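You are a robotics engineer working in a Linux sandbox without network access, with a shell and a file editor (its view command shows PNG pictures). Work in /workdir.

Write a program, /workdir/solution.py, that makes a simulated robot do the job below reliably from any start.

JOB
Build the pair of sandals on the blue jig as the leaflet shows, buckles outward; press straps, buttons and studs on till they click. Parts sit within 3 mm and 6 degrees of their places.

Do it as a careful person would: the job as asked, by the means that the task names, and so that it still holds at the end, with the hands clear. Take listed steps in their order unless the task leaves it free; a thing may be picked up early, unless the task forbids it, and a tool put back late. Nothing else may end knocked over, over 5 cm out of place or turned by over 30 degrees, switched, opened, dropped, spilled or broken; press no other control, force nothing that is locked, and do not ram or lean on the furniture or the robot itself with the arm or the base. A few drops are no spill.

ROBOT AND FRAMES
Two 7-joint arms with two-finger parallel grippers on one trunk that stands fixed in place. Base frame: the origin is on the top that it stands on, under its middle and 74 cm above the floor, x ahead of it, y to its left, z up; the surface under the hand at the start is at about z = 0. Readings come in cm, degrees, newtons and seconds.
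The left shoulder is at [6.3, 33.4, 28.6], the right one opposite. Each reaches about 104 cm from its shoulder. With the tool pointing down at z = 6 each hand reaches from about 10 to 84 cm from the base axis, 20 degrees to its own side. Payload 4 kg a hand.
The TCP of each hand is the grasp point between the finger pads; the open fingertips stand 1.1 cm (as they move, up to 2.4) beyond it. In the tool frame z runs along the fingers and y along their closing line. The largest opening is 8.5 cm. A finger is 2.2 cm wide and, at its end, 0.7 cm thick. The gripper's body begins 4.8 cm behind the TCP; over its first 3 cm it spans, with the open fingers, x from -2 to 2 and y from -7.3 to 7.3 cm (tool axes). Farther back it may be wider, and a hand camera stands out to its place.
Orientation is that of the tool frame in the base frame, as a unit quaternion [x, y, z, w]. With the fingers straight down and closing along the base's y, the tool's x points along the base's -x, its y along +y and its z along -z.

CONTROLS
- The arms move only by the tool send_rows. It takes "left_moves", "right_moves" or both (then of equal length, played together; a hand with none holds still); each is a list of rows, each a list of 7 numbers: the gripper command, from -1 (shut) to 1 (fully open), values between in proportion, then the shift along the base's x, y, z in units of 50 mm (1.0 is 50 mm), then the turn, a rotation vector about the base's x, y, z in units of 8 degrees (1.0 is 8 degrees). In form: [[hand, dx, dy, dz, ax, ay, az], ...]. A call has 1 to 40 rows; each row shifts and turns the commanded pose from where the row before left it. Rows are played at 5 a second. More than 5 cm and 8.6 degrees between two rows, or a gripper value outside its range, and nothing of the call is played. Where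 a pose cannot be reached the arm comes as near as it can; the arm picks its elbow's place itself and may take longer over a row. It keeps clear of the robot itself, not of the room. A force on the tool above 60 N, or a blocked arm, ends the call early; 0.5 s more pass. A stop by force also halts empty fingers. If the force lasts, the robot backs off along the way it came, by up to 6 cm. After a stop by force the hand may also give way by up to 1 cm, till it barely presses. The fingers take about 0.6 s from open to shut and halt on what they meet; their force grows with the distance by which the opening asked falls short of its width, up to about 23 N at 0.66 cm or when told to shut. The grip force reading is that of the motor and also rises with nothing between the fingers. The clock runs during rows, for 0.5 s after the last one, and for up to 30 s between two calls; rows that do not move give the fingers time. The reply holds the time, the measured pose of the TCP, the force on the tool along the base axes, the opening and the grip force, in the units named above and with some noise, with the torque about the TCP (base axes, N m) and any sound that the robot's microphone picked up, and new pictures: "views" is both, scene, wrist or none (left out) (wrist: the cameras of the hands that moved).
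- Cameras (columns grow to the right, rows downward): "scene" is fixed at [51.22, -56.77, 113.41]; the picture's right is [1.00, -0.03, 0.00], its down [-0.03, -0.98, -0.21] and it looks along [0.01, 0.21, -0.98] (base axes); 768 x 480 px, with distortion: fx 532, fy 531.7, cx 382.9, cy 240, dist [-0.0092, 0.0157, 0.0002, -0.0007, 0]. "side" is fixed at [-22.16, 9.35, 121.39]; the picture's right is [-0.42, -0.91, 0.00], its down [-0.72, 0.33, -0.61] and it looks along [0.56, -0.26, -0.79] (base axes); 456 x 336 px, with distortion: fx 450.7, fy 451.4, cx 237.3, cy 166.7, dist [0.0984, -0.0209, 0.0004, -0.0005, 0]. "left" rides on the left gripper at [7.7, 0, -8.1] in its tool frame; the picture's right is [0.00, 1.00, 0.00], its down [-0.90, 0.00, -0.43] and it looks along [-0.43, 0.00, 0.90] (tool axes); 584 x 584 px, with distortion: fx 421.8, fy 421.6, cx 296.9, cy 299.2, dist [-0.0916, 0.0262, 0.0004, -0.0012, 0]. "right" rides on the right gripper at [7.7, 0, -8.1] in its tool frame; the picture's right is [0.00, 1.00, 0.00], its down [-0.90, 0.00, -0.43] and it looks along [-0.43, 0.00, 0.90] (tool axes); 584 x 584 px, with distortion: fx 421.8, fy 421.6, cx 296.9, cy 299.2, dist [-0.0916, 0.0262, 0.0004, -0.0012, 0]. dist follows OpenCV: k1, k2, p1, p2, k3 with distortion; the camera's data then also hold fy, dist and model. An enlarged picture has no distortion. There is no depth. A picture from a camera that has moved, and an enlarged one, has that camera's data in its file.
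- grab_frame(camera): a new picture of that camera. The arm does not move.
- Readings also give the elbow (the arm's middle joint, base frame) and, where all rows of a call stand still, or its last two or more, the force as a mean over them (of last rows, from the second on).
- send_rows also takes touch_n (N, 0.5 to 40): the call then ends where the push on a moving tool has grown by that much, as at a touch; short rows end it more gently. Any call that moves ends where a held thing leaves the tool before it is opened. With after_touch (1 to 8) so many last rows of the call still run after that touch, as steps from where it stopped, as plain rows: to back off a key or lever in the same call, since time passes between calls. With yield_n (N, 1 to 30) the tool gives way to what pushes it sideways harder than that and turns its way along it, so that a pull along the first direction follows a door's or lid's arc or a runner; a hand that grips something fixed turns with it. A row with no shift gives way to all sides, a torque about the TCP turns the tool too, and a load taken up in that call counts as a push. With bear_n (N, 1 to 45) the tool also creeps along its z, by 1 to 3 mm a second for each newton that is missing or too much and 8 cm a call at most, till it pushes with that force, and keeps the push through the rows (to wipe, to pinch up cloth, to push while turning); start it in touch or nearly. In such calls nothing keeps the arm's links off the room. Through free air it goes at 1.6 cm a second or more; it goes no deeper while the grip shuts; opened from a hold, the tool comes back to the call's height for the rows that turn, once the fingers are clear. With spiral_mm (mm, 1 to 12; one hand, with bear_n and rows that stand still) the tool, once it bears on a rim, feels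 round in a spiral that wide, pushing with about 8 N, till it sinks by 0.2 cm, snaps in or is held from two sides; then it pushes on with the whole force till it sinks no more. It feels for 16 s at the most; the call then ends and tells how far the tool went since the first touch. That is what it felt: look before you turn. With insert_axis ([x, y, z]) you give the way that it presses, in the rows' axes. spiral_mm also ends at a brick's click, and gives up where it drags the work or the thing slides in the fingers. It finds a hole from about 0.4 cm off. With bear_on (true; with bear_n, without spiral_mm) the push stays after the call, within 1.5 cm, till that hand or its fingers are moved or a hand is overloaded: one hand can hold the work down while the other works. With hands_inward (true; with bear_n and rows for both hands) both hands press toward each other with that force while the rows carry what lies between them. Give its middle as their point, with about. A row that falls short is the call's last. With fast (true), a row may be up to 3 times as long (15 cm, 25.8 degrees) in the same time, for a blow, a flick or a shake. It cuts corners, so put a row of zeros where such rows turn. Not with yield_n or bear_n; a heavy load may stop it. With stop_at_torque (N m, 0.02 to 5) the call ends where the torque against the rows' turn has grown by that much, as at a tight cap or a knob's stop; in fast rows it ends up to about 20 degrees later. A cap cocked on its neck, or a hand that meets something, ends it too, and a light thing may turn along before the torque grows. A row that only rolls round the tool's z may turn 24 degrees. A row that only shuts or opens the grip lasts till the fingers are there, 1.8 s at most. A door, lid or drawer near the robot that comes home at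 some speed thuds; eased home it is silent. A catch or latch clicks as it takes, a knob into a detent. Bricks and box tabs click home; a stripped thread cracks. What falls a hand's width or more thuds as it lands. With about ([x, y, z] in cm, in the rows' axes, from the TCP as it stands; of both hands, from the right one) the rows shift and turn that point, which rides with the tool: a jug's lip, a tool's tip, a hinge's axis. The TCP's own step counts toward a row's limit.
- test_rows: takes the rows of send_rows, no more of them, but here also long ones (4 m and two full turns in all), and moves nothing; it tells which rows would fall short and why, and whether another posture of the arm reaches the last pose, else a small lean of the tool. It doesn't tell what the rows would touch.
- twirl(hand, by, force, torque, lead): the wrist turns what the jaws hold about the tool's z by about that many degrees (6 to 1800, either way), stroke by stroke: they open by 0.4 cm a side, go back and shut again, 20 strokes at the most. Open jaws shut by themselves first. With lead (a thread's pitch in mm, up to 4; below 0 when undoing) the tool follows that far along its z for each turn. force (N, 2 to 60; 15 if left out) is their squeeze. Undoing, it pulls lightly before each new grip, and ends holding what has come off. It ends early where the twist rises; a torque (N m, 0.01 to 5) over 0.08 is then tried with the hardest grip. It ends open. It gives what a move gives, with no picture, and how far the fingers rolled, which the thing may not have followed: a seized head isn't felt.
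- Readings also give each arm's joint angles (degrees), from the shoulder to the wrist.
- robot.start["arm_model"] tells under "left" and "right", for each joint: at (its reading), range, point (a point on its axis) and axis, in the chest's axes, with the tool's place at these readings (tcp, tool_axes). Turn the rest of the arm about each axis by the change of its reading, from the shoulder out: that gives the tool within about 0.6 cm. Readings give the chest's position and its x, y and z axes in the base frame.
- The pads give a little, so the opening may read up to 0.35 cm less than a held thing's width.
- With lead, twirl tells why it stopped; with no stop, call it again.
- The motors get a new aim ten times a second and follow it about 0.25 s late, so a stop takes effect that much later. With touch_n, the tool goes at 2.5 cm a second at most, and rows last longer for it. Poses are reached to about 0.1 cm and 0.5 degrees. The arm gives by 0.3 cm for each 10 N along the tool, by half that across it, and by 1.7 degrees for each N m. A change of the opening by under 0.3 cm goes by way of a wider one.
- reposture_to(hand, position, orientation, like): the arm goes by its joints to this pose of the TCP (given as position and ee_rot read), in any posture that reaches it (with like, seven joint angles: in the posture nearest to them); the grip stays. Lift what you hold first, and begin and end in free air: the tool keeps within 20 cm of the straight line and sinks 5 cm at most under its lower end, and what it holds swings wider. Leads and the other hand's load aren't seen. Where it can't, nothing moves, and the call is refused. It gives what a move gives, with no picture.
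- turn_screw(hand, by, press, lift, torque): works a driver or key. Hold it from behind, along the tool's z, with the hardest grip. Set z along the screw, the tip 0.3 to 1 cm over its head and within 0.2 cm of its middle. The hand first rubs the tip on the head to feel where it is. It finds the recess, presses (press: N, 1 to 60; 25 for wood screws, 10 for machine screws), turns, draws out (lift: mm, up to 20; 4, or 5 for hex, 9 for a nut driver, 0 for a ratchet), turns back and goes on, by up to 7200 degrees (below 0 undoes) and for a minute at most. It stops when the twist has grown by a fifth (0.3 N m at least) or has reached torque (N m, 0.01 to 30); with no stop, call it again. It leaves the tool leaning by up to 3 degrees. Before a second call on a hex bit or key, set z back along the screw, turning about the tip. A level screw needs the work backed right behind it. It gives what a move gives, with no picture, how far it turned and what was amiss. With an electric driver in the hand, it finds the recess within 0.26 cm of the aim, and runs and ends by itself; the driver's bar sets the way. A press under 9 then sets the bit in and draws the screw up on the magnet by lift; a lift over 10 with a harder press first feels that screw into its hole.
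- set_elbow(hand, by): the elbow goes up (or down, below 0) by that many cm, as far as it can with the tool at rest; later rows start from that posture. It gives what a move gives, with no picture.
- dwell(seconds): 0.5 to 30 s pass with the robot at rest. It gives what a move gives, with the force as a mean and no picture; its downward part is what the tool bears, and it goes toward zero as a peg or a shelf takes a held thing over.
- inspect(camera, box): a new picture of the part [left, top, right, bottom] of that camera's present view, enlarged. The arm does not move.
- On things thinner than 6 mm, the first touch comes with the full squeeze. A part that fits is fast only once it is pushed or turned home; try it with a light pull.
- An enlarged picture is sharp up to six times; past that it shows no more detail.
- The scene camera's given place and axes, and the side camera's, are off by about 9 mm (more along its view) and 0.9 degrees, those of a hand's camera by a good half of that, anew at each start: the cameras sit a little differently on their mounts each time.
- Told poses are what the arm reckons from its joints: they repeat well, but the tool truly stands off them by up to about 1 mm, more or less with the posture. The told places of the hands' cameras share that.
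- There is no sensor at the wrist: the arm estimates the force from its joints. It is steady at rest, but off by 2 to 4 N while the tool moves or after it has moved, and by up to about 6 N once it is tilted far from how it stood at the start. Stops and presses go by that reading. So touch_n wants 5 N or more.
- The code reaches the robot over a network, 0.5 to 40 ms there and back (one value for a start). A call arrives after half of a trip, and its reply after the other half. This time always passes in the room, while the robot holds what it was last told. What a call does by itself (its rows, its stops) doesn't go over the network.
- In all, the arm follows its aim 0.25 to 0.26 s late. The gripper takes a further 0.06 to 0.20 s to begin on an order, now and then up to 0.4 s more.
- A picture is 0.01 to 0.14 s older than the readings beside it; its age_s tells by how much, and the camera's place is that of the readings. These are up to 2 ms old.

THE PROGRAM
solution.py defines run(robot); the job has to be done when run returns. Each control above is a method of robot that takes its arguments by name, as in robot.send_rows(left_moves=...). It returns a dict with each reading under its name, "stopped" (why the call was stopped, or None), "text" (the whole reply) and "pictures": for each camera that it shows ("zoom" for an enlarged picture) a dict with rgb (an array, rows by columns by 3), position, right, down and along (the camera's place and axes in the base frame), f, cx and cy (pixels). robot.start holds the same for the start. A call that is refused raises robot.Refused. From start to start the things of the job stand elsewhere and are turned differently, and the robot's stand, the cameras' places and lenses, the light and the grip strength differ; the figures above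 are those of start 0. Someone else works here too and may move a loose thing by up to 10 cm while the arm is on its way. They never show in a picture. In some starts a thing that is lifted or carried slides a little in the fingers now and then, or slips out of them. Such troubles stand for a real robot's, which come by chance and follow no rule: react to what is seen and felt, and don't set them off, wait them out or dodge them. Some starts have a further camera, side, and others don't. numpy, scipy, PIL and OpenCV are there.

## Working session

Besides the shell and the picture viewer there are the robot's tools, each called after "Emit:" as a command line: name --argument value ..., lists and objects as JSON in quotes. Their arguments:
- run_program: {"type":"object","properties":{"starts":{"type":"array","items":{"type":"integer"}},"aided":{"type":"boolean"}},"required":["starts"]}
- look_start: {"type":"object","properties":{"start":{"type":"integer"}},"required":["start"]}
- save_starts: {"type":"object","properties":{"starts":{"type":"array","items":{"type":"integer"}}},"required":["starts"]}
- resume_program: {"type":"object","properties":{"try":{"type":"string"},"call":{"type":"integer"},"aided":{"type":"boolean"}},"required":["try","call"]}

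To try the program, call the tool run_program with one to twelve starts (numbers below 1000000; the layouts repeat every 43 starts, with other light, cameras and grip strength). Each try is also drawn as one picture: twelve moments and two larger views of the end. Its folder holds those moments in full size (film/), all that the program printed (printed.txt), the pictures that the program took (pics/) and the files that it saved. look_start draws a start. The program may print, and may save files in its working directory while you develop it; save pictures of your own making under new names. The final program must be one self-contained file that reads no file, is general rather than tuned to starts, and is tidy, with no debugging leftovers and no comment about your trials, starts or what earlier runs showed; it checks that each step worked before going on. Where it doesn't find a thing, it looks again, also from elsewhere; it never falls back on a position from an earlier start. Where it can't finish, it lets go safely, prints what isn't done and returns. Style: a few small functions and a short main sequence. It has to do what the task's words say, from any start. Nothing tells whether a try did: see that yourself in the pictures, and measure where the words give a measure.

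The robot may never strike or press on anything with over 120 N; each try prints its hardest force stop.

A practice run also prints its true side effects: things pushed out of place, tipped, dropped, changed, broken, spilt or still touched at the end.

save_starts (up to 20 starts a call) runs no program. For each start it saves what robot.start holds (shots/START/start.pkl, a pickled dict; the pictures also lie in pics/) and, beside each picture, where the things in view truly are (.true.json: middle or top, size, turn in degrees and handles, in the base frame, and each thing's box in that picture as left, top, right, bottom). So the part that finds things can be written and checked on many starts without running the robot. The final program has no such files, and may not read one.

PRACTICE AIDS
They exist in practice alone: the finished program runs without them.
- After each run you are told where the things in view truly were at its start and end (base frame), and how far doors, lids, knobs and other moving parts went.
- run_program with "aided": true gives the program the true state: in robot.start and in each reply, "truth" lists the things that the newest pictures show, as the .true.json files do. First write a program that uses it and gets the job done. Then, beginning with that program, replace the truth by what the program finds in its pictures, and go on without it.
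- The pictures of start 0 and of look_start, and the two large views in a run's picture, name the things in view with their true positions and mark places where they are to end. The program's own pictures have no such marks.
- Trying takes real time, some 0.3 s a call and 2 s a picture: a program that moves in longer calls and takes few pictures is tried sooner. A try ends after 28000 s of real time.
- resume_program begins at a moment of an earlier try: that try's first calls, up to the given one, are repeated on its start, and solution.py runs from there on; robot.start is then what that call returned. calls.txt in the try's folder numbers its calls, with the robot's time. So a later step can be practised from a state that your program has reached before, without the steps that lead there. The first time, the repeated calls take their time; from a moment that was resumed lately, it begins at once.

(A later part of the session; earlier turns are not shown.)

```bash
cd /workdir && cat src/e_know.py src/f_plan.py
```

```text
# ---------------------------------------------------------------- getting to know the place

def jig_sightings(robot):
    """Places of large blue patches in the first pictures, the likeliest first."""
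    patches = []
    for picture in robot.start['pictures'].values():
        view = View(picture)
        patches += [(area, view.on_level(middle, 1)) for _, middle, area in Sight(view, 'blue').blobs()]
    return [place for area, place in sorted(patches, key=lambda patch: -patch[0])
            if area > 30 and place[0] > 12 and norm(place) < 90]


def find_jig(bench):
    for place in jig_sightings(bench.robot)[:3] + [40 * heading(a) for a in (0, -45, 45)]:
        view = bench.look(place, 70, 48, lambda aim: 4 * slant(aim))
        for jig in recognise(Sight(view, 'blue'), [JIG]):
            if jig.support > 0.2:
                return jig
    raise Setback('the jig is nowhere to be seen')


def jig_views(bench, arm):
    """Views of the jig from near and far, each with the hand turned another way."""
    views = []

    def dislike(aim):
        return 4 * abs(slant(aim) - 20) + 300 * max([0] + [aim[:3, 1] @ view.tool[:3, 1] for view in views])

    for distance in 32, 32, 19, 19, 32, 19:
        views.append(bench.look(bench.jig.centre, 30, distance, dislike, [arm]))
    return views


def calibrate(arm, jig, views):
    """Find how the hand's camera truly sits, and the jig's exact pose."""
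    marks = []
    for view in views:
        sight = Sight(view, 'blue')
        seen = fit(fit(jig, [sight], (2, 2, 1, 0, 0, 3), 2.0), [sight], (1, 1, 1, 2, 2, 2), 0.4)
        points, planes, found = sight.edges(seen, 0.1)
        if seen.support > 0.25:
            marks.append((view.tool, apply(inv(seen.pose), points[found]), planes[found] @ view.pose[:3, :3]))
    if len(marks) < 3:
        raise Setback(f'the {arm.name} camera cannot make out the jig')

    def poses(x):
        return CAMERA_MOUNT @ frame(x[:3], x[3:6]), jig.pose @ frame((*x[6:8], 0), x[8] * Z)

    def misses(x):
        mount, pose = poses(x)
        off = [(apply(inv(tool @ mount) @ pose, points) * planes).sum(1) for tool, points, planes in marks]
        return np.r_[np.concatenate(off), 0.02 * x]

    arm.mount, jig.pose = poses(least_squares(misses, np.zeros(9)).x)


def survey_views(bench, spread=0.5):
    """Views of the table all round the jig; the camera goes this share of the way out from above the jig."""
    views = []
    for x, y in (-36, -17), (-36, 17), (0, 22), (30, 17), (30, -17), (0, -22):
        point, eye = apply(bench.jig.pose, [[x, y, 0], [spread * x, spread * y - 4, 48]])
        views.append(bench.look(point, 60, 50, lambda aim: 10 * norm(origin(aim) - eye)))
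    return views


def best_place(views, shape, poses):
    """Of these poses, the one at which the shape's rim best parts its colour from the table's."""
    poses, score = np.array(poses), 0
    for view, side in product(views, (-1, 1)):
        points = (shape.rims[:, :3] + 0.6 * side * shape.rims[:, 3:6]) @ poses[:, :3, :3].transpose(0, 2, 1)
        shares = sample(view.channel(shape.colour), view.project(points + poses[:, None, :3, 3]))
        if side < 0:
            inside = shares
        else:
            score += np.nansum(np.clip(inside - shares, -0.15, 0.15), axis=1)
    return Thing(shape, poses[score.argmax()])


def find_room(views, jig):
    """The wall behind the jig, the one to its right, and the leaflet that leans between them."""
    back, side = (best_place(views, WALL, [jig.pose @ frame(turn=(bearing + skew) * Z) @ frame(far * Y)
                                           for skew in range(-6, 7) for far in np.arange(30, 60, 0.4)])
                  for bearing in (0, -90))
    places = product(np.arange(-16, 20, 0.8), np.arange(-30, -12, 0.8), (-3, 0, 3))
    leaflet = best_place(views, LEAFLET, [back.pose @ frame((x, y, 0), skew * Z) @ frame(turn=50 * X) for x, y, skew in places])
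    return [back, side, leaflet]


def plausible(bench, thing):
    """Whether a part could lie there: near the jig, and not within the table, a wall or the leaflet."""
    x, y, _ = apply(inv(bench.jig.pose), thing.centre)
    room = room_around(np.r_[thing.centre, 0][None], bench.fixtures)
    return abs(x) < 66 and abs(y) < 48 and min(room, underside(thing)) > -0.5


def same_place(thing, other):
    """Whether two sightings are likely to be of one part."""
    apart = norm((other.centre - thing.centre)[:2])
    return other.shape.colour == thing.shape.colour and apart < min(3.5, 0.8 + thing.shape.size[0] / 2)


def take_stock(bench, view, colours):
    """Add the parts that a view shows to the loose ones; of two in one place, the better fit stays."""
    for colour in colours:
        sight = Sight(view, colour, POLE[:3] + bench.mounted + [thing for thing in bench.loose if thing.examined])
        for thing in recognise(sight, [shape for shape in PARTS if shape.colour == colour]):
            rivals = [other for other in bench.loose if same_place(thing, other) and not other.examined]
            if all(thing.support > rival.support for rival in rivals) and plausible(bench, thing):
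                bench.loose = [other for other in bench.loose if other not in rivals] + [thing]


def forget_doubtful(bench):
    bench.loose = [t for t in bench.loose if t.examined or t.support > (0.3 if t.shape.period == 360 else 0.6)]


def find_clutter(bench, views):
    """Note the points round the jig at which no view shows bare table, and which of them the cloth covers."""
    cells, bare, amber = apply(bench.jig.pose, np.mgrid[-60:48:0.5, -45:37:0.5, 0:1].T[0]), False, False
    for view in views:
        shades = np.nan_to_num(np.log(sample(view.rgb, view.project(cells)) + 0.02), nan=-9)
        grey, shade = np.ptp(shades, axis=2) < 0.17, shades.mean(2)
        even = cv2.morphologyEx(shade, cv2.MORPH_GRADIENT, np.ones((3, 3))) < 0.2
        bare |= grey & even & (abs(shade - np.median(shade[grey & (shade > -3)])) < 0.55)
        tinted = np.uint8(sample(view.channel('amber'), view.project(cells)) > 0.8)
        amber |= cv2.morphologyEx(tinted, cv2.MORPH_OPEN, np.ones((7, 7))) > 0
    bench.clutter, bench.cloth = cells[::2, ::2][~bare[::2, ::2]], cells[::2, ::2][amber[::2, ::2]]
    for thing in bench.loose:
        if thing.pose[2, 3] < 0.5 and thing.support > 0.6:
            offsets = abs(apply(inv(thing.pose), bench.clutter) - thing.shape.centre)
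            bench.clutter = bench.clutter[(offsets > thing.shape.size / 2 + 1.5).any(1)]


def get_to_know(bench):
    """Find the jig, the room and the loose parts, and calibrate both hands' cameras."""
    bench.jig = find_jig(bench)
    bench.mounted.append(bench.jig)
    views = survey_views(bench)
    bench.fixtures = POLE + find_room(views, bench.jig)
    for arm in bench.arms:
        bench.choose_berth(arm)
    for arm in sorted(bench.arms, key=lambda arm: arm is not views[-1].arm):
        calibrate(arm, bench.jig, jig_views(bench, arm))
    bench.fixtures = POLE + find_room(views, bench.jig)
    for view in views:
        take_stock(bench, view, sorted({shape.colour for shape in PARTS}))
    forget_doubtful(bench)
    find_clutter(bench, views)


def face_buckle(bench, thing, views):
    """Turn an arched strap round if its buckle is on the other leg, which takes a view of one leg from outside."""
    across = thing.pose[:3, 0] * np.sign(thing.shape.buckle[0])

    def sideways(camera):
        return unit(origin(camera) - thing.centre) @ across

    view = max(views, key=lambda view: abs(sideways(view.pose)))
    if abs(sideways(view.pose)) < 0.3:
        view = bench.look(thing.centre, 12, 28, lambda aim: 1500 * max(0.5 - abs(sideways(aim)), 0))
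    side, pose = np.sign(sideways(view.pose)), fit(thing, [bench.sight(view, thing)], ON_TABLE, 0.4).pose
    spot = thing.shape.buckle * [side, side, 1] + block((0, -0.25, -0.15), (0, 0.25, 0.15))
    bare = np.nanmedian(sample(view.channel('pink'), view.project(apply(pose, spot)))) > 0.4
    if bare == (side > 0):
        thing.pose = thing.pose @ frame(turn=180 * Z)


def close_view(bench, thing, *earlier):
    """A slanting view of a thing, from another side than the earlier ones."""
    rays = [unit(thing.centre - origin(view.pose)) for view in earlier]

    def dislike(aim):
        end_on = max(0.42 - abs(aim[:3, 2] @ thing.pose[:3, 0]), 0) if thing.shape in ARCHES and not rays else 0
        alike = sum(max(aim[:3, 2] @ ray - 0.8, 0) for ray in rays)
        return 5 * abs(slant(aim) - 30) + 600 * end_on + 2500 * alike + bench.veil(thing.centre, origin(aim))

    return bench.look(thing.centre, norm(thing.shape.size) + 5, 28, dislike)


def make_out(sights, guess):
    """The part that two sights show near a guess: as parts are laid out if that fits, or else however it lies."""
    shapes = [shape for shape in PARTS if shape.colour == guess.shape.colour]
    found = [fit_both(thing, sights, ON_TABLE, 0.3) for thing in recognise(sights[0], shapes)]
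    sure = [thing for thing in found if thing.certain]
    if sure:
        return min(sure, key=lambda thing: norm(thing.centre - guess.centre))
    fallen = [thing for masks in zip(*map(Sight.masks, sights)) for thing in recognise_fallen(sights, masks, shapes)]
    askew = [fit_both(thing, sights, ANYHOW, 0.4) for thing in fallen + [guess]]
    thing = max(found + askew, key=lambda thing: thing.support + 0.04 * (thing in found) + 0.04 * (lean(thing.pose) < 20))
    return thing.leaning(0) if lean(thing.pose) < min(25 / norm(thing.shape.size), 6) else thing


def examine(bench, guess):
    """Look from two sides at what was seen from afar, and return what is there now."""
    try:
        views = [close_view(bench, guess)]
        views.append(close_view(bench, guess, *views))
    finally:
        bench.loose.remove(guess)
    thing = make_out([bench.sight(view, guess) for view in views], guess)
    if not (thing.credible and plausible(bench, thing)):
        return None
    bench.loose = [other for other in bench.loose if not same_place(thing, other)] + [thing]
    thing.examined = True
    if thing.shape in ARCHES and lean(thing.pose) < 1:
        face_buckle(bench, thing, views)
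    return thing


def locate(bench, shapes):
    """A loose part of one of these shapes, freshly measured. What is gone is sought nearby, then everywhere."""
    colours = {shape.colour for shape in shapes}

    def promise(thing):
        if thing.examined:
            return thing.support + (2 if thing.certain else -2)
        return thing.support if thing.shape in shapes else 0.8 - thing.support

    for spread in None, 0.3, 0.75:
        if spread:
            bench.loose = [thing for thing in bench.loose if thing.certain or thing.shape.colour not in colours]
            for view in survey_views(bench, spread):
                take_stock(bench, view, colours)
        while guesses := [t for t in bench.loose if t.shape in shapes or t.shape.colour in colours and not t.examined]:
            guess = max(guesses, key=promise)
            with suppress(Setback):
                thing = examine(bench, guess)
                if thing and thing.shape in shapes and (thing.certain or guess.examined):
                    forget_doubtful(bench)
                    return thing
                if guess.examined:
                    take_stock(bench, bench.look(guess.centre, 44, 42, lambda aim: 3 * slant(aim)), colours)
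    raise Setback(f'the {shapes[0].name} is nowhere to be seen')


# ---------------------------------------------------------------- planning a carry

STEEPEST = 60       # the tool's greatest slant near the table
PLAY = 0.9          # how much wider than a part the fingers open


@dataclass(eq=False)
class Seat:
    """The place where a part belongs."""
    shape: Shape
    base: 'Seat'            # the seat of what it is mounted on; None on the table
    offset: np.ndarray      # its pose on that
    entry: float = 0.0      # how far above the seat it first meets what guides it
    floor: float = 0.0      # how high the surface around it stands above its underside
    clicks: bool = False
    thing: Thing = None     # the part, once it is there

    @property
    def pose(self):
        return self.base.thing.pose @ self.offset if self.base else self.offset


@dataclass
class Reach:
    """One end of a carry: the tool's pose at the part, and the one above it where free air begins."""
    arm: Arm
    grip: Grip
    hold: np.ndarray        # the tool in the part's frame
    low: np.ndarray
    lift: float             # how far it goes straight up from there
    high: np.ndarray
    joints: np.ndarray
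    cost: float
    seat: Seat = None
    grounded: bool = False  # whether the fingertips have to go right down to what the part lies on


def holds(part, grip):
    """The tool poses, in the part's frame, for a grip: either way round, and tilted about the closing line.

    A tilted finger bears with its lower corner, and one that is all but upright with one side of its pad.
    """
    point, depth, up = grip.point, grip.depth, Z
    if lean(part.pose) > 30:
        point, depth, up = point + 0.4 * Z * (lean(part.pose) < 135), min(0.5, part.shape.size[2] / 2), part.pose[2, :3]
    for flip, tilt in product((-90, 90), (0, 1, -1, 10, -10, 20, -20, 30, -30, 40, -40, 49, -49, 58, -58)):
        cos, sin, _ = heading(abs(tilt))
        sunk = depth + min(sin, 0.14)
        behind = sunk * sin / cos
        chord = min(behind + sunk * cos / max(sin, 0.01), 2.2 / cos)
        from_corner = grip.span / 2 + 0.5 if abs(tilt) == 1 else chord / 2 - behind
        hold, side = frame(point, (grip.angle + flip) * Z), np.copysign(1, tilt)
        hold = hold @ frame(turn=np.degrees(np.arctan2(up @ hold[:3, 0], up[2])) * Y)
        if chord >= grip.span:
            corner = frame((side * from_corner, 0, -sunk), (180 + tilt) * Y)
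            yield hold @ corner @ frame((1.1 * side, 0, -fingertip(grip.width)))


def fouls(shape, grip, hold):
    """Whether some other piece of the part is in the fingers' way."""
    x, y, z = apply(inv(hold), shape.corners).T
    return np.any((abs(x) < 1.1) & (abs(abs(y) - grip.width / 2 - 1.3) < 0.7) & (z < fingertip(grip.width)))


def lowest_tip(tool, gap):
    return apply(tool, np.vstack(finger_blocks(gap)))[:, 2].min()


def reach_for(bench, arm, part, grip, hold, lift, ignore):
    """How the arm gets to a part in this hold and away with it, straight up at first; None if it cannot."""
    low, load = part.pose @ hold, Thing(part.shape, inv(hold))
    joints = arm.posture(low)
    if joints is None or slant(low) > STEEPEST:
        return None
    room = bench.clearance(arm, joints, min(grip.width + PLAY, WIDE_OPEN), ignore=ignore)
    start = raised(low, lift)
    back = low[:3, 2] / low[2, 2] * max(CARRY_HEIGHT - underside(part) - lift, 1.5)
    for drift in (0, 6 * unit(part.centre * [1, 1, 0]), -back * [1, 1, 0]) if room > bench.tightest else ():
        way = [arm.posture(frame(share * (back + drift)) @ start) for share in (0.25, 0.6, 1)]
        if all(posture is not None for posture in way):
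            rooms = [room] + [bench.clearance(arm, posture, grip.width, load, ignore) for posture in way]
            rooms.append(bench.clearance(arm, way[-1], ignore=ignore) - 0.3)
            if min(rooms) > bench.tightest and min(rooms[-2:]) > TIGHTEST:
                cost = 5 * max(slant(low), 2 * slant(low) - 48) + strain(joints) + strain(way[-1])
                cost += 150 * max(1.2 - min(rooms), 0) ** 2
                return Reach(arm, grip, hold, low, lift, frame(back + drift) @ start, way[-1], cost)
    return None


def tip_left(hold):
    """How far a part in this hold is still tipped over when it is laid down, to settle as upright as can be."""
    limit = STEEPEST - 1 if hold[2, 0] > 0 else 44      # the camera needs room when it is underneath
    return max(slant(hold) - limit, 72) if slant(hold) > limit else 0


def doubt(bench, reach):
    """A cost for clutter under the fingertips or before the camera, and for being like pick-ups that failed here."""
    width, low = reach.grip.width, reach.low
    tips = apply(low, [(0, side * (width / 2 + PLAY), fingertip(width)) for side in (1, -1)])
    likeness = [(low[:3, 1] @ old.low[:3, 1]) ** 2 * (width == old.grip.width)
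                + (reach.arm is old.arm and abs(reach.joints - old.joints).max() < 40)
                for old in bench.balked if norm(origin(low - old.low)) < 3]
    veil = bench.veil(tips.mean(0), origin(low @ CAMERA_MOUNT))
    return 20 * (cdist(tips, bench.clutter) < 1.6).sum() + veil / 2 + 300 * sum(likeness)


def pick_ups(bench, part, grips, ignore):
    """All the ways to pick a part up as it lies, the most promising first."""
    on_rest = len(part.shape.levels) > 1 and abs(underside(part) - part.shape.levels[0]) < 0.3
    floor = max(underside(part) - 0.7 * on_rest, 0)
    choices = [(grip.risk + 16 * tip_left(hold) + 40 * (0.5 < slant(hold) < 2), grip, hold)
               for grip in grips if grip.leans[0] <= lean(part.pose) < grip.leans[1] for hold in holds(part, grip)]
    for risk, grip, hold in sorted(choices, key=lambda choice: choice[0] + 5 * slant(part.pose @ choice[2])):
        lack = max(floor + 0.1 - lowest_tip(part.pose @ hold, grip.width), 0)
        hold = inv(part.pose) @ raised(part.pose @ hold, lack)
        if lack > (0.25 if lean(part.pose) < 1 else 0.8) or fouls(part.shape, grip, hold):
            continue
        for arm in bench.arms:
            if reach := reach_for(bench, arm, part, grip, hold, 1.8, ignore):
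                cost = reach.cost + risk + doubt(bench, reach) + bench.effort(arm, reach.joints) / 6
                yield replace(reach, cost=cost, grounded=lack > 0)


def set_downs(bench, pick, seat, ignore):
    """All the ways to put a part that is held like this into a seat."""
    if seat.base:
        level = seat.pose[2, 3] + seat.floor + 0.7
        ignore = ignore + [seat.base.thing] + [t for t in bench.mounted if t.pose[2, 3] + t.shape.size[2] < level]
    for spin in range(0, 360, seat.shape.period if seat.base else 360):
        part = Thing(seat.shape, seat.pose @ frame(turn=spin * Z))
        short = max(underside(part) + seat.floor - lowest_tip(part.pose @ pick.hold, pick.grip.width), 0)
        if short < (0.1 if seat.base else 1.5):
            if reach := reach_for(bench, pick.arm, part, pick.grip, pick.hold, seat.entry + short + 1, ignore):
                swing = abs(reach.joints - pick.joints).max()
                yield replace(reach, seat=seat, cost=reach.cost + 200 * short + swing / 5)


def best_carry(bench, part, seat, ignore):
    """The cheapest way for an upright part into a seat, as cost, pick-up and set-down."""
    best = np.inf, None, None
    for pick in pick_ups(bench, part, [grip for grip in part.shape.grips if grip.mounts], ignore):
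        if 5 * slant(pick.low) + pick.grip.risk + 30 > best[0]:
            break
        if pick.cost + 5 * slant(pick.low) + 25 < best[0]:
            for put in set_downs(bench, pick, seat, ignore):
                best = min(best, (pick.cost + put.cost, pick, put), key=itemgetter(0))
    return best


def free_spots(bench, part, lie):
    """Seats on the bare table with room for a part that lies like this, the handiest first."""
    taken = np.vstack([bench.clutter] + [balls_of(thing)[:, :3] for thing in bench.things()]) * [1, 1, 0]
    grid = apply(bench.jig.pose, [(x, y, 0) for x, y in product(range(-38, 39, 2), range(-34, 25, 2))])
    rooms = np.minimum(KDTree(taken).query(grid)[0],
                       [room_around(np.r_[spot + Z, 0][None], [bench.jig] + bench.fixtures) for spot in grid])
    away = cdist(grid[:, :2], [arm.shoulder[:2] for arm in bench.arms])
    merit = np.minimum(rooms, part.shape.size.max() / 2 + 6) - np.maximum(abs(away - 46) - 14, 0).min(1)
    merit[rooms < part.shape.size[0] / 2 + 2] = -np.inf
    lying = Thing(part.shape, lie)
    for _ in range(10):
        spot = grid[merit.argmax()]
        for yaw in range(0, 360, 45) if np.isfinite(merit.max()) else ():
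            pose = frame(spot, yaw * Z) @ frame(-np.r_[lying.centre[:2], underside(lying)]) @ lie
            there = Thing(part.shape, pose)
            if min(room_around(np.insert(taken, 3, 0, axis=1), [there]), room_around(balls_of(there), [bench.jig])) > 2:
                yield Seat(part.shape, None, pose)
        merit[norm(grid - spot, axis=1) < 10] = -np.inf


def onward_cost(bench, part, seat, ignore):
    """What it takes to go on with a part that is laid down like this; one that is tipped settles on its side."""
    if lean(part.pose) < 1:
        return best_carry(bench, part, seat, ignore)[0] if seat else 0
    picks = pick_ups(bench, part.leaning(90), part.shape.grips, ignore)
    return next((pick.cost - 150 for pick in picks), np.inf)


def best_stop(bench, part, picks, seat):
    """The cheapest way to a spot from which the part is easier to bring to its seat, as for best_carry."""
    best = np.inf, None, None
    for rank, pick in enumerate(sorted(picks, key=lambda reach: reach.cost)[:24]):
        if best[1] and (rank > 5 or pick.cost + 150 > best[0]):
            break
        lie = frame(turn=tip_left(pick.hold) * unit(np.cross(Z, pick.hold[:3, 2])))
        puts = [put for stop in free_spots(bench, part, lie) for put in set_downs(bench, pick, stop, [part])]
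        for tried, put in enumerate(sorted(puts, key=lambda reach: reach.cost)):
            if pick.cost + put.cost + 120 + 8 * tried < best[0]:
                onward = onward_cost(bench, Thing(part.shape, put.seat.pose), seat, [part])
                best = min(best, (pick.cost + put.cost + min(onward, 1200), pick, put), key=itemgetter(0))
    return best


def plan_carry(bench, part, seat=None):
    """Pick-up and set-down of the next carry: into the seat if that can be, or else to a handier spot."""
    cost, pick, put = best_carry(bench, part, seat, [part]) if seat and lean(part.pose) < 1 else (np.inf, None, None)
    if cost > 700:
        picks = islice(pick_ups(bench, part, part.shape.grips, [part]), 80)
        _, pick, put = min((cost - 350, pick, put), best_stop(bench, part, picks, seat), key=itemgetter(0))
    return pick, put
```

```bash
cd /workdir && cat src/g_work.py src/z_dev.py; cat build.sh; cat sn.py
```

```text
# ---------------------------------------------------------------- handling the parts

DITHER = 0.11 * np.array([[0, 0], [0, 0], [-1, 0], [1, 0], [0, 1], [0, -1], [-2, 0], [2, 0]])


def level_axes(tool):
    """Axes with z up and y along the closing line."""
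    return frame(turn=np.degrees(np.arctan2(-tool[0, 1], tool[1, 1])) * Z)


def check_load(bench, arm):
    """See how the part sits in the fingers, in case it has slid; returns the view."""
    held = Thing(arm.load.shape, arm.tool @ arm.load.pose)
    view = arm.picture(held.centre - 1.5 * Z, norm(held.shape.size) + 6)
    held.pose = view.tool @ arm.load.pose
    sight, axes, large = bench.sight(view, held), level_axes(view.tool), held.shape.size.max() > 4
    seen = fit(held, [sight], (0.3, 0.1, 0, 0, 0, 2), 0.3, axes)
    if arm.load.examined or lean(held.pose) > 10:
        held.support = sight.support(held) + 0.08
        slid = [fit(held, [sight], (0.4, 0.1, *large * np.array([0.1, 1, 1]) * ease, 1.5), 0.3 * ease, axes)
                for ease in (1, 3)]
        seen = best_of([held, seen, slid[0], replace(slid[1], support=slid[1].support - 0.08)], 1)[0]
    arm.load = Thing(held.shape, inv(view.tool) @ seen.pose, seen.support, examined=True)
    return view


def withdraw(reach):
    reach.arm.slide(raised(reach.arm.aim, reach.lift), reach.high)


def let_go(reach):
    arm = reach.arm
    arm.load = None
    arm.open_to(max(arm.gap, reach.grip.width) + PLAY)
    withdraw(reach)
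    arm.open_to(WIDE_OPEN)


def pick_up(bench, part, reach):
    """Look once more from just above the part, grip it and lift it."""
    arm, start = reach.arm, raised(reach.low, reach.lift)
    bench.balked.append(reach)
    bench.travel(arm, reach.joints)
    arm.opening = min(reach.grip.width + PLAY, WIDE_OPEN)
    rise = part.corners[:, 2].max() + 0.7 - lowest_tip(start, arm.opening)
    arm.slide(start + np.clip(rise / (reach.high - start)[2, 3], 0, 1) * (reach.high - start), touch_n=10)
    seen = fit(part, [bench.sight(arm.picture(part.centre, norm(part.shape.size) + 2), part)], ON_TABLE, 0.4)
    if seen.support < 0.55 * part.support:
        let_go(reach)
        raise Setback(f'the {part.shape.name} is no longer where it was')
    low = seen.pose @ reach.hold
    if arm.slide(raised(low, reach.lift), low, pace=0.4, touch_n=10):
        if reach.grounded:
            arm.lower(0.3, 5)
            arm.ease_off()
        arm.open_to(0)
    bench.loose.remove(part)
    if abs(arm.gap - reach.grip.width + 0.1) < 0.45 and not arm.empty:
        arm.load = Thing(part.shape, frame(origin(inv(arm.tool) @ low) * [1, 0, 1]) @ inv(reach.hold))
        check_load(bench, arm)
    leeway = 0.19 if part.shape in ARCHES and lean(part.pose) < 1 else 0.6      # a buckle on the other leg exceeds it
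    if not arm.load or arm.load.support < 0.35 * part.support or abs((arm.load.pose @ reach.hold)[1, 3]) > leeway:
        bench.loose.append(part)
        let_go(reach)
        raise Setback(f'the fingers missed the {part.shape.name}')
    bench.balked.pop()
    withdraw(reach)


def lay_down(bench, reach):
    """Leave the held part on the table."""
    arm, part = reach.arm, Thing(reach.seat.shape, reach.seat.pose, examined=True)
    bench.travel(arm, reach.joints)
    check_load(bench, arm)
    if not arm.slide(raised(part.pose @ inv(arm.load.pose), reach.lift), touch_n=10):
        bench.clutter = np.vstack([bench.clutter, part.centre])
        withdraw(reach)
        raise Setback(f'there is no room to lay the {part.shape.name} down')
    arm.lower(reach.lift + 0.6, 6)
    let_go(reach)
    bench.loose.append(part)


def aim_at(bench, arm, seat):
    """Measure the held part and what it goes on, both in one picture."""
    view = check_load(bench, arm)
    base, held = seat.base.thing, Thing(seat.shape, view.tool @ arm.load.pose)
    seen = fit(base, [bench.sight(view, base, held)], (0.3, 0.3, 0 if base.shape in ARCHES else 0.1, 0, 0, 1), 0.45)
    return (seen if seen.support > 0.4 else base).pose @ seat.offset


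def insert(arm, seat, home):
    """Lower the held part into its seat, and press it home if it went in. True if it is seated."""
    clicks = arm.clicks

    def seated(leeway=0.15):
        return arm.clicks > clicks if seat.clicks else (arm.tool - home)[2, 3] < leeway

    arm.slide(raised(home, seat.entry + 0.35), pace=0.4, touch_n=10)
    arm.lower(seat.entry + 0.4, 7)
    if not seated() and (arm.tool - home)[2, 3] < seat.entry - 0.22:
        arm.press(seated, 16 if seat.clicks else 10)
    return seated(0.28)


def lies_home(bench, arm, part):
    """Whether a part that was just let go of is seen to lie fully down in its seat."""
    views = [arm.picture(part.centre, norm(part.shape.size) + 4)]
    views.append(close_view(bench, part, *views))
    seen = fit_both(part, [bench.sight(view, part) for view in views], (0.3, 0.3, 0.3, 3, 3, 10), 0.5)
    return seen.support > 0.25 and (seen.support < 0.5 or (seen.corners - part.corners)[:, 2].max() < 0.38)


def mount(bench, reach):
    """Put the held part into its seat, aiming afresh and a little aside after each miss."""
    arm, seat = reach.arm, reach.seat
    spin = inv(seat.pose) @ reach.low @ inv(reach.hold)
    axes = level_axes(reach.low)[:3, :2]
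    hover = frame(axes @ [0, 1.6 * (seat.shape in FOOTBEDS)] + (seat.entry + 0.8) * Z)
    bench.travel(arm, reach.joints)
    check_load(bench, arm)
    part = Thing(seat.shape, seat.pose @ spin, examined=True)
    for dither in DITHER:
        if arm.load.support < 0.35 or not arm.slide(hover @ part.pose @ inv(arm.load.pose), touch_n=10):
            break
        pose = aim_at(bench, arm, seat) @ spin
        part.pose = raised(pose, (part.pose - pose)[2, 3])
        home = frame(axes @ dither) @ pose @ inv(arm.load.pose)
        if insert(arm, seat, home):
            let_go(reach)
            bench.loose.append(part)
            if not (seat.clicks or lies_home(bench, arm, part)):
                raise Setback(f'the {seat.shape.name} does not lie as it should')
            seat.thing = part
            bench.mounted.append(bench.loose.pop())
            return
        arm.slide(raised(home, seat.entry + 0.5), pace=0.5)
    withdraw(reach)
    raise Setback(f'the {seat.shape.name} does not go in as it is held')


def free_hand(bench, pick, seat):
    """After a setback, lay aside what the hand still holds, or note where it fell."""
    arm = pick.arm
    for _ in range(3):
        if arm.load and not arm.empty:
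            grasp = replace(pick, hold=inv(arm.load.pose), joints=arm.joints)
            with suppress(Setback):
                if put := best_stop(bench, arm.load, [grasp], seat)[2]:
                    lay_down(bench, put)
    if arm.load:
        part, arm.load, start = arm.load, None, arm.aim
        if not arm.empty:
            arm.lower(start[2, 3], 7)
        part.pose = arm.tool @ part.pose
        bench.loose.append(replace(part, pose=raised(part.pose, -underside(part))))
        arm.open_to(WIDE_OPEN)
        arm.slide(start)


def carry(bench, part, seat):
    """Mount a part, or make that easier: bring it to a handier spot, or else clear its neighbour away."""
    pick, put = plan_carry(bench, part, seat)
    if pick is None and len(bench.loose) > 1:
        others = [thing for thing in bench.loose if thing is not part]
        neighbour = min(others, key=lambda thing: room_around(balls_of(part), [thing]))
        if room_around(balls_of(part), [neighbour]) < 5 and (neighbour := examine(bench, neighbour)):
            part, seat, (pick, put) = neighbour, None, plan_carry(bench, neighbour)
    bench.tightest = TIGHTEST if pick else max(bench.tightest - 0.3, -0.95)
    if pick is None:
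        raise Setback(f'neither hand can get at the {part.shape.name}')
    try:
        pick_up(bench, part, pick)
        (mount if put.seat is seat else lay_down)(bench, put)
    finally:
        free_hand(bench, pick, seat)


def press_again(bench, part):
    """Press on a mounted part with the fingertips, in case it is the one that was heard to pop."""
    grip = Grip((0, -0.5, 5.2), 0, 4.1, 0) if part.shape in HEEL_STRAPS else Grip(part.shape.size[2] * Z, 0, 0, 0)
    reaches = [reach_for(bench, arm, part, grip, hold, 1.5, bench.mounted)
               for arm, hold in product(bench.arms, holds(part, grip))]
    for reach in sorted(filter(None, reaches), key=lambda reach: reach.cost)[:1]:
        arm, clicks = reach.arm, bench.clicks
        bench.travel(arm, reach.joints)
        arm.open_to(grip.width)
        if arm.slide(raised(reach.low, 1), touch_n=10):
            arm.lower(1.2, 7)
            arm.press(lambda: bench.clicks > clicks, 14)
        withdraw(reach)
        arm.open_to(WIDE_OPEN)


# ---------------------------------------------------------------- the job

def seats_of(jig, side):
    """The seats of the left (0) or right (1) sandal, in the leaflet's order."""
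    def at(x, y, z):
        return frame((x if side else -x, y, z))

    sole = Seat(SOLES[side], Seat(JIG, None, jig.pose, thing=jig), at(6.15, 0.33, 1.0), 1.1)
    middle = Seat(MIDDLE_STRAPS[side], sole, at(0.042, -0.685, 0.6), 1.1, 1.1, True)
    toe = Seat(TOE_STRAPS[side], sole, at(0.008, 4.106, 0.6), 1.1, 1.1, True)
    return [sole,
            Seat(CUSHION, sole, at(*POCKET[:2], 1.1), 0.6, 0.6),
            Seat(FOOTBEDS[side], sole, at(0, 0, 1.7), 0.6),
            Seat(HEEL_STRAPS[side], sole, at(-0.022, -5.082, 0.6), 1.1, 1.1, True),
            middle, toe,
            Seat(LARGE_FLOWER, toe, at(0, 0, 4.53), 1.67),
            Seat(SMALL_FLOWER, toe, at(0, 0, 5.03), 1.17),
            Seat(BUTTONS[side], toe, at(0, 0, 5.56), 0.64, clicks=True),
            Seat(STUDS[side], middle, at(0, 0, 6.04), 0.66, clicks=True)]


def do_step(bench, seats):
    """Fill the like seats of both sandals, beginning afresh after each setback."""
    for _ in range(20):
        part = locate(bench, [seat.shape for seat in seats if seat.thing is None])
        vacant = [seat for seat in seats if seat.thing is None and seat.shape is part.shape]
        try:
            carry(bench, part, min(vacant, key=lambda seat: norm(origin(seat.pose) - part.centre)))
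        except Setback as setback:
            print(f'Setback: {setback}.')
        if all(seat.thing for seat in seats):
            return
    raise Setback('a step failed again and again')


def make_fast(bench, seats):
    """See to it that as many joints have clicked as there are straps, buttons and studs in place."""
    parts = [seat.thing for seat in seats if seat.clicks and seat.thing]
    for part in 2 * parts[::-1]:
        if bench.clicks < len(parts):
            with suppress(Setback):
                press_again(bench, part)
    return bench.clicks >= len(parts)


def run(robot):
    bench, steps = Bench(robot), []
    try:
        get_to_know(bench)
        steps = list(zip(seats_of(bench.jig, 0), seats_of(bench.jig, 1)))
        for seats in steps:
            do_step(bench, seats)
            fast = make_fast(bench, sum(steps, ()))
        print('Both sandals are built.' if fast else 'Not done: a joint came apart and did not click again.')
    except Setback as setback:
        missing = ', '.join(seat.shape.name for seat in sum(steps, ()) if seat.thing is None)
        print(f'Not done, since {setback}. Still to be mounted: {missing or "all parts"}.')
    for arm in bench.arms:
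        with suppress(Setback):
            bench.park(arm)
# ---- dev
import pickle, time, traceback, re
np.set_printoptions(precision=2, suppress=True, linewidth=200)
LOG=[]; T0=time.time(); NPIC=[0]
def ps(T):
    return '%s %s'%(origin(T).round(2),Rotation.from_matrix(T[:3,:3]).as_euler('ZYX',degrees=True)[::-1].round(1))
class Rec:
    def __init__(s,robot):
        s.r=robot; s.start=robot.start; s.Refused=robot.Refused; s.t=0; s.n=0
    def __getattr__(s,name):
        def call(**kw):
            s.n+=1
            try: r=getattr(s.r,name)(**kw)
            except s.Refused as e:
                LOG.append((name,kw,str(e))); print('  REFUSED',name,str(e)[:150],np.round(kw.get('like',0))); raise
            q={k:v for k,v in r.items() if k!='pictures'}
            q['pictures']={c:dict(p,rgb=cv2.imencode('.jpg',p['rgb'],[1,97,cv2.IMWRITE_JPEG_SAMPLING_FACTOR,cv2.IMWRITE_JPEG_SAMPLING_FACTOR_444])[1]) for c,p in (r.get('pictures') or {}).items()}
            LOG.append((name,kw,q)); s.t=r.get('time',s.t)
            if name=='inspect': NPIC[0]+=1
            elif name in('send_rows','reposture_to'):
                h=kw.get('hand') or ('left' if 'left_moves' in kw else 'right')
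                extra=[l for l in r['text'].split('\n') if l and not l.startswith(('left_','right_','time','chest','truth','left joints','right joints','head pan','stops so far'))]
                print('   #%d t%.0f %s %s p%s F%s gap %.2f'%(s.n,s.t,name[:4],h[0],np.array(r[h+'_position']),np.array(r[h+'_contact_force']).round(0),r[h+'_finger_gap']),np.round(r[h+'_joint angles']).astype(int) if name[0]=='r' else '',re.sub(r'stopped in row \d+ .\w+ hand.: the force on the tool changed.*got','TOUCH',' '.join(extra))[:200])
            return r
        return call
VIEWS=[]; FITS=[]
def pk(t): return (t.shape.name,t.pose.copy(),float(t.support))
_vi=View.__init__
def _v(s,picture,arm=None):
    _vi(s,picture,arm); s.n=len(LOG)
    if arm: VIEWS.append(dict(n=s.n,arm=arm.name,gap=arm.gap,gains=s.gains))
View.__init__=_v
_si=Sight.__init__
def _s(s,view,colour,others=(),*a,**k): _si(s,view,colour,others,*a,**k); s.others=[pk(t) for t in others if t not in POLE]
Sight.__init__=_s
_fit=fit
def fit(thing,sights,slack,reach,axes=np.eye(4)):
    out=_fit(thing,sights,slack,reach,axes); who=__import__('sys')._getframe(1).f_code.co_name
    if who not in('<listcomp>','<genexpr>','recognise','recognise_fallen','fit_both','check_load'):
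        FITS.append(dict(who=who,a=pk(thing),b=pk(out),sights=[(s.view.n,s.others) for s in sights],slack=slack,reach=reach,axes=axes,n=sights[-1].view.n))
        print('  fit #%d %s %s %s %.2f'%(sights[-1].view.n,who,thing.shape.name,ps(inv(thing.pose)@out.pose),out.support))
    return out
_recognise=recognise
def recognise(sight,*a,**k):
    who=__import__('sys')._getframe(1).f_code.co_name
    for t in _recognise(sight,*a,**k):
        FITS.append(dict(who='recognise',a=pk(t),b=pk(t),sights=[(sight.view.n,sight.others)],n=sight.view.n))
        yield t
SNAP=[]
def snap(tag,**k):
    b=BENCH; SNAP.append(dict(tag=tag,n=len(LOG),fix=[t.pose for t in b.fixtures[4:]],loose=[pk(t)+(t.examined,) for t in b.loose],mounted=[pk(t) for t in b.mounted],clutter=b.clutter,cloth=b.cloth,balked=[],replies=[{k:v for k,v in a.reply.items() if k!='pictures'} for a in b.arms],**k))
def logfit(who,a,b,sights):
    FITS.extend(dict(who=who,a=pk(a),b=pk(b),sights=[(s.view.n,s.others) for s in sights[:i+1]],n=sights[i].view.n) for i in range(len(sights)))
_mo=make_out
def make_out(sights,guess):
    c=time.process_time(); t=_mo(sights,guess); logfit('make_out',guess,t,sights)
    print('  see #%d #%d %s (%.2f) -> %s %s %.2f cpu %.1f'%(sights[0].view.n,sights[1].view.n,guess.shape.name,guess.support,t.shape.name,ps(t.pose),t.support,time.process_time()-c)); return t
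_fb=fit_both
def fit_both(thing,sights,*a):
    t=_fb(thing,sights,*a)
    if __import__('sys')._getframe(1).f_code.co_name=='lies_home':
        logfit('lies_home',thing,t,sights); print('  HOME #%d %s %s dz %.2f sup %.2f'%(sights[1].view.n,t.shape.name,ps(inv(thing.pose)@t.pose),(t.corners-thing.corners)[:,2].max(),t.support))
    return t
_cl=check_load
def check_load(bench,arm):
    a=arm.load; v=_cl(bench,arm); A,B=(replace(t,pose=v.tool@t.pose) for t in (a,arm.load)); ax=level_axes(v.tool)[:3,:3]
    FITS.append(dict(who='check_load',a=pk(A),b=pk(B),sights=[(v.n,[pk(t) for t in bench.things()])],n=v.n))
    print('  load #%d %s %s %.2f'%(v.n,(B.centre-A.centre)@ax,(turn_of(B.pose@inv(A.pose))@ax).round(1),B.support)); return v
_pc=plan_carry
def plan_carry(bench,part,seat=None):
    snap('plan',part=bench.loose.index(part),seat=seat and seat.pose); c=time.process_time(); pick,put=_pc(bench,part,seat)
    if time.time()-T0>LIMIT: raise TimeoutError
    if pick is None:
        print('NOPLAN',part.shape.name,ps(part.pose)); NOPLAN.append(1)
        if len(NOPLAN)>2: NOPLAN.clear(); raise KeyError
        return pick,put
    print('PLAN',part.shape.name,ps(part.pose),round(part.support,2),pick.arm.name,'tilt',round(slant(pick.low)),'cost',round(pick.cost),round(put.cost),'home' if put.seat is seat else 'RELAY '+ps(put.seat.pose),'cpu %.1f'%(time.process_time()-c)); return pick,put
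_in=insert
def insert(arm,seat,home):
    n=len(LOG); ok=_in(arm,seat,home); T=[l[2] for l in LOG[n:]]; h=arm.name
    print('  INS',seat.shape.name,'OK' if ok else 'MISS','#%d'%n,(np.array(T[0][h+'_position'])-origin(home))@level_axes(home)[:3,:2],' '.join('%.2f/%.0f%s'%(r[h+'_position'][2]-home[2,3],r[h+'_contact_force'][2],'<%s>'%r['heard'] if r.get('heard') else '') for r in T[1:])); return ok
_pa=press_again
def press_again(bench,part): print('! PRESS AGAIN',part.shape.name); _pa(bench,part)
NOPLAN=[]; LIMIT=3300; SEEN=[]; DROP=0.3
_pu=pick_up
def pick_up(bench,part,reach):
    _pu(bench,part,reach); arm=reach.arm; key=(part.shape.name,len(bench.mounted))
    if 'truth' in bench.robot.start and key not in SEEN:
        SEEN.append(key); rng=np.random.default_rng([len(SEEN),int(abs(bench.jig.centre[1])*100)])
        if rng.random()<DROP*(0.4 if part.shape.rims is not None else 1):
            print('! DROP',part.shape.name); load=arm.load; arm.load=None; a=arm.aim
            t=frame(origin(a),rng.uniform(0,25)*heading(rng.uniform(0,360)))@frame(-origin(a))@a
            if (q:=arm.posture(t)) is not None and bench.clearance(arm,q)>2.5: arm.slide(t)
            arm.open_to(arm.gap+1.5); arm.load=load; arm.open_to(0)
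_ds=do_step
def do_step(bench,seats):
    seats=[s for s in seats if s.base.thing]
    try: seats and _ds(bench,seats)
    except (Setback,KeyError) as e: print('Not done (dev):',[s.shape.name for s in seats if not s.thing],e)
_bi=Bench.__init__
def _b(s,robot):
    global BENCH; _bi(s,robot); BENCH=s
Bench.__init__=_b
_run=run
def run(robot):
    rec=Rec(robot); import sys; out=sys.stdout
    if type(robot).__name__!='Replay': sys.stdout=open('log.txt','w',buffering=1)
    try: _run(rec)
    except Exception: traceback.print_exc(file=__import__('sys').stdout)
    finally:
        if type(robot).__name__!='Replay':
            pickle.dump((robot.start,LOG),open('log.pkl','wb'))
        pickle.dump(SNAP,open('snap.pkl','wb'))
        pickle.dump((VIEWS,FITS,{a.name:a.mount for a in BENCH.arms}),open('fits.pkl','wb'))
        if type(robot).__name__!='Replay':
            sys.stdout=out; print(''.join([l for l in open('log.txt') if l.startswith(('Not','Trace','Setb','Both')) and 'slipped' not in l][-4:]),end='')
        print('END sim %.0f real %.0f cpu %.0f pics %d'%(rec.t,time.time()-T0,time.process_time(),NPIC[0]))
cd /workdir; cat src/[a-y]_*.py > core.py; if [ "$1" = final ]; then cp core.py solution.py; else cat core.py src/z_dev.py > solution.py; fi; python3 -c "import solution"
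from rp import *
def restore(name,k=-1,n=None):
    d='runs/'+name.replace('_','_start'); SN=pickle.load(open(d+'/snap.pkl','rb')); s=SN[k] if n is None else [x for x in SN if x['n']>=n][0]
    class R: Refused=KeyError; start=pickle.load(open(d+'/log.pkl','rb'))[0]
    b=Bench(R); b.fixtures+=[Thing(sh,p) for sh,p in zip((WALL,WALL,LEAFLET),s['fix'])]
    b.loose=[replace(up(t),examined=t[3]) for t in s['loose']]; b.mounted=[up(t) for t in s['mounted']]; b.jig=b.mounted[0]; b.clutter=s['clutter']; b.balked=s['balked']
    for a,r in zip(b.arms,s['replies']): a.reply=r
    part=b.loose[s['part']]; seats=seats_of(b.jig,0)+seats_of(b.jig,1)
    for st in seats:
        if st.base.thing: st.thing=next((t for t in b.mounted if t.shape is st.shape and norm(origin(t.pose-st.pose))<1.5),None)
    seat=min((x for x in seats if x.shape is part.shape and x.base.thing),key=lambda x:norm(origin(x.pose-s['seat'])))
    return b,part,seat
```

```bash
cd /workdir && cat ed.py rp.py t43.py t44.py mc.py t34.py | head -170; ls runs | tail -15; df -h . | tail -1
```

```text
def sub(f,*pairs):
    f='/workdir/src/'+f; s=open(f).read()
    for a,b in zip(pairs[::2],pairs[1::2]):
        assert s.count(a)==1,(s.count(a),a)
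        s=s.replace(a,b)
    open(f,'w').write(s)
def between(f,a,b,new):
    f='/workdir/src/'+f; s=open(f).read(); i=s.index(a); j=s.index(b,i+1) if b else len(s)
    open(f,'w').write(s[:i]+new+s[j:])
import os,pickle,glob,cv2,numpy as np,io,contextlib
import solution as S
from solution import *
from mont import mont
class Stop(BaseException): pass
class Replay:
    replay=1
    class Refused(Exception): pass
    def __init__(s,name,upto=1e9):
        s.start,s.log=pickle.load(open(glob.glob(f'runs/{name}/log.pkl')[0],'rb')); s.i=0; s.upto=upto; s.png=sorted(glob.glob(f'runs/{name}/pics/*zoom.png'),key=lambda f:int(f.split('/')[-1].split('_')[0]))
    def __getattr__(s,name):
        def call(**kw):
            if s.i>=min(len(s.log),s.upto): raise Stop
            n,k,r=s.log[s.i]; s.i+=1
            if n!=name: print('DIVERGED at',s.i,n,name); raise Stop
            if isinstance(r,str): raise s.Refused(r)
            return dict(r,pictures={c:dict(p,rgb=cv2.imread(s.png.pop(0))[...,::-1].copy() if s.png else cv2.imdecode(p['rgb'],1)) for c,p in r['pictures'].items()})
        return call
def replay(name,upto=1e9,quiet=True):
    S.NPIC[0]=0
    with contextlib.redirect_stdout(io.StringIO()) if quiet else contextlib.nullcontext():
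        try: S.run(Replay(name,upto))
        except Stop: pass
def img(v): return np.clip(v.rgb[...,::-1]*255,0,255).astype(np.uint8).copy()
def draw(im,v,th,col=(0,255,0),label=None,others=()):
    for u in v.project(Sight(v,th.shape.colour,others).contour(th)[0]): cv2.circle(im,tuple(np.round(u).astype(int).tolist()),0 if v.scale(th.centre)<25 else 1,col,-1)
    if label: cv2.putText(im,label,tuple((v.project(th.centre)+[-20,-10]).astype(int).tolist()),0,.4,(0,255,255))
    return im
def truth(s):
    import reach; return reach.truth(s)

from types import SimpleNamespace as NS
NAME={s.name:s for s in PARTS+[JIG]+[v for v in vars(S).values() if isinstance(v,Shape)]}
def up(t): return Thing(NAME[t[0]],t[1],t[2])
class Run:
    def __init__(s,name):
        s.dir=glob.glob(f'runs/{name}')[0]; s.start,s.log=pickle.load(open(s.dir+'/log.pkl','rb')); V,s.fits,s.mounts=pickle.load(open(s.dir+'/fits.pkl','rb')); s.V={v['n']:v for v in V}
        s.off={h:np.array(s.start[h+'_position'])-origin(View(s.start['pictures'][h]).tool) for h in s.mounts}
        if os.path.exists(s.dir+'/m2.pkl'): s.mounts=pickle.load(open(s.dir+'/m2.pkl','rb'))
    def view(s,n):
        v=s.V[n]; p=s.log[n-1][2]['pictures']['zoom']
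        w=View(dict(p,rgb=cv2.imdecode(p['rgb'],1)),NS(name=v['arm'],gap=v['gap'],gains=v['gains'],mount=s.mounts[v['arm']],offset=s.off[v['arm']])); w.n=n; return w
    def sights(s,f): return [Sight(s.view(n),NAME[f['a'][0]].colour,[up(t) for t in o if t[0] in NAME]) for n,o in f['sights']]
    def show(s,n,prior=False,crop=1):
        v=s.view(n); im=img(v); k=0
        for f in s.fits:
            if f['n']!=n: continue
            si=s.sights(f)[-1]
            for th,col in ((f['a'],(0,0,255)),(f['b'],[(0,255,0),(255,0,0)][k%2]))[not prior:]:
                for u in v.project(si.contour(up(th))[0]): cv2.circle(im,tuple(np.round(u).astype(int).tolist()),1,col,-1)
            k+=1; cv2.putText(im,'%s %s %.2f'%(f['who'],f['b'][0],f['b'][2]),(60,20*k),0,.65,(0,255,255),2)
        cv2.putText(im,str(n),(2,20),0,.65,(0,255,255),2)
        return im
if __name__=='__main__':
    import sys
    r=Run(sys.argv[1]); ns=list(map(int,sys.argv[2:])); mont([r.show(n,True) for n in ns],'v/m.png',min(len(ns),4),400 if len(ns)>2 else 584)
from sn import *
from why import why,parts_of
CASES=(('016_28',[2.56,-44.48,2]),('016_24',[92.63,-35.08,2]),('016_23',[18.96,-40.77,2]),('016_28',[0.75,24.3,2]),('016_9',[-4.57,25.5,2]),('016_24',[59.8,32,1]),('016_9',[15.26,-10.16,1]),('016_2',[103.6,-37.4,1]),('016_14',[32.89,28.91,1]),('016_20',[40.48,-19.5,1]))
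def case(name,pt):
    SN=pickle.load(open('runs/'+name.replace('_','_start')+'/snap.pkl','rb'))
    k=min(range(len(SN)),key=lambda i:norm(SN[i]['loose'][SN[i]['part']][1][:2,3]-pt[:2]))
    b,part,seat=restore(name,k)
    for a in b.arms: b.choose_berth(a)
    return b,part,seat
if __name__=='__main__':
  for c in CASES[:5]:
    b,part,seat=case(*c); why(b,part); print([ps(inv(b.jig.pose)@f.pose) for f in b.fixtures[4:6]])
  st=b.robot.start; print([j for j in st['arm_model']['left']['range']])
from t43 import *
from collections import Counter
for c in CASES[2:3]+CASES[4:]:
    b,part,seat=case(*c); C=Counter(); floor=max(underside(part),0); print(c[0],part.shape.name,ps(part.pose),'under %.2f'%underside(part))
    for g in part.shape.grips:
        if g.width==.48: continue
        for hold in holds(part,g):
            lack=max(floor+.1-lowest_tip(part.pose@hold,g.width),0); hold=inv(part.pose)@raised(part.pose@hold,lack)
            ok=[a.name[0] for a in b.arms if reach_for(b,a,part,g,hold,1.8,[part])]
            C[g.width,'steep' if slant(part.pose@hold)>60 else 'lack' if lack>.8 else 'foul' if fouls(part.shape,g,hold) else 'ok%d'%(tip_left(hold)//10*10) if ok else 'noreach']+=1
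    print('   ',dict(C))
    if not any('ok' in k[1] for k in C): why(b,part)
from sim import *
from types import SimpleNamespace as NS
import cProfile
B={s:bench_of(s) for s in range(30)}
sh=np.array([[6,33],[6,-33]])
STR=[*HEEL_STRAPS,*ARCHES]
def setq(a,q):
    T=a.skeleton(q)[0]; a.reply=dict(a.reply); a.reply.update({a.name+'_joint angles':q*a.signs,a.name+'_position':origin(T),a.name+'_ee_rot':Rotation.from_matrix(T[:3,:3]).as_quat()}); a.aim=T
Arm.swing=lambda a,q,h=1: setq(a,q)
Arm.slide=lambda a,*g,**k: True
Arm.picture=lambda a,p,w: NS(arm=a,tool=a.tool,pose=a.tool@a.mount)
def free(b,t,gap=1.0):
    P=balls_of(t); P[:,2]=.5
    return (room_around(P,b.things(t))>gap and room_around(P,b.fixtures[:1])>1.5 and room_around(P,b.fixtures[4:])>3 and cdist(P[:,:2],sh).min()>6.5 and 9<cdist([t.centre[:2]],sh).min()<89
       and apply(inv(b.jig.pose),t.centre)[1]>-30)
def make(k):
    rng=np.random.default_rng(k); b=bench_of(k%30)
    st=[t for t in b.loose if t.shape in STR]
    if k>=30:
      for t,i in zip(st,rng.permutation(6)):
        c=t.centre*[1,1,0]; t.shape=STR[i]; t.pose=frame(c,rng.uniform(0,360)*Z)@frame(-t.shape.centre*[1,1,0])
    for shp in PARTS:
        for _ in range((2 if shp in(CUSHION,LARGE_FLOWER,SMALL_FLOWER) else 1)-sum(t.shape is shp for t in b.loose)):
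            while True:
                t=Thing(shp,b.jig.pose@frame((rng.uniform(5,39),rng.uniform(-28,24),0),rng.uniform(0,360)*Z),1)
                if free(b,t,2): b.loose.append(t); break
    for t in b.loose:
        if t.shape.period<=60: t.pose=t.pose@frame(turn=rng.uniform(0,60)*Z)
    if k>=60:
      for t in rng.choice(b.loose,6,replace=False):
        old=t.pose
        for _ in range(50):
            t.pose=frame(rng.uniform(3,10)*heading(rng.uniform(0,360))-old[2,3]*Z)@old@frame(turn=rng.uniform(-15,15)*Z)
            if free(b,t,.7): break
        else: t.pose=old
    return b
def play(k,stop=None):
    b=make(k); out=[]; t0=time.process_time()
    try:
        fx=b.fixtures; b.fixtures=fx[:4]; survey_views(b); b.fixtures=fx
        for a in b.arms: b.choose_berth(a)
        for a in b.arms: jig_views(b,a)
    except Setback as e: out.append('KNOW '+str(e)); b.fixtures=fx
    for seats in zip(seats_of(b.jig,0),seats_of(b.jig,1)):
        for seat in seats:
            part=min([t for t in b.loose if t.shape is seat.shape],key=lambda t:norm(t.centre-origin(seat.pose))); nm=part.shape.name; t1=time.process_time(); ev=[]; put=None
            if nm==stop: return b,part,seat
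            for hop in range(4):
                try:
                    v=close_view(b,part); close_view(b,part,v)
                    pick,put=S._pc(b,part,seat)
                    if pick is None: raise Setback('neither')
                    a=pick.arm
                    try: b.travel(a,pick.joints)
                    except Setback: b.balked.append(pick); raise
                    a.reply[a.name+'_finger_gap']=pick.grip.width; a.load=Thing(part.shape,inv(pick.hold)); b.loose.remove(part)
                    try: b.travel(a,put.joints)
                    finally: a.load=None; b.loose.append(part); a.reply[a.name+'_finger_gap']=8.5
                    if put.seat is not seat or pick.cost+put.cost>650: ev.append('%s%s t%d c%d+%d'%('' if put.seat is seat else 'R:',a.name[0],slant(pick.low)+.5,pick.cost,put.cost))
                    if put.seat is seat: break
                    part.pose=put.seat.pose
                except Setback as e:
                    ev.append(str(e)[:26])
                    if 'neither' in str(e) or 'look' in str(e): ev.append('FAIL %s'%part.centre[:2].round()); break
            else: ev.append('FAIL')
            if time.process_time()-t1>12: ev.append('%ds'%(time.process_time()-t1))
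            if ev and (VERB or len(ev)>1): out.append(''.join(w[:3] for w in nm.split())+' '+','.join(ev))
            b.loose.remove(part); seat.thing=Thing(seat.shape,seat.pose); b.mounted.append(seat.thing)
    if out: print(k,'%ds'%(time.process_time()-t0),'; '.join(out),flush=True)
VERB=len(sys.argv)>3
if __name__=='__main__':
  for k in range(int(sys.argv[1]),int(sys.argv[2])): play(k)
from mc import *
rng=np.random.default_rng(int(sys.argv[1]))
for nm,tips in (('heel cushion',(90,180)),('right middle strap',(90,)),('left toe strap',(90,)),('right heel strap',(90,-90,180)),('large flower',(180,)),('small flower',(180,)),('yellow button',(90,180)),('left sole',(180,)),('right footbed',(180,))):
  for tip in tips:
    k=int(rng.integers(30)); b=make(k)
    for a in b.arms: b.choose_berth(a)
    part=[t for t in b.loose if t.shape.name==nm][0]; seat=[s for s in seats_of(b.jig,0)+seats_of(b.jig,1) if s.shape is part.shape][0]
    ch=[]; s=seat.base
015_start3
015_start6
015_start7
016_start14
016_start15
016_start16
016_start2
016_start20
016_start23
016_start24
016_start26
016_start27
016_start28
016_start6
016_start9
/dev/vda        252G  5.3G   76G   7% /
```

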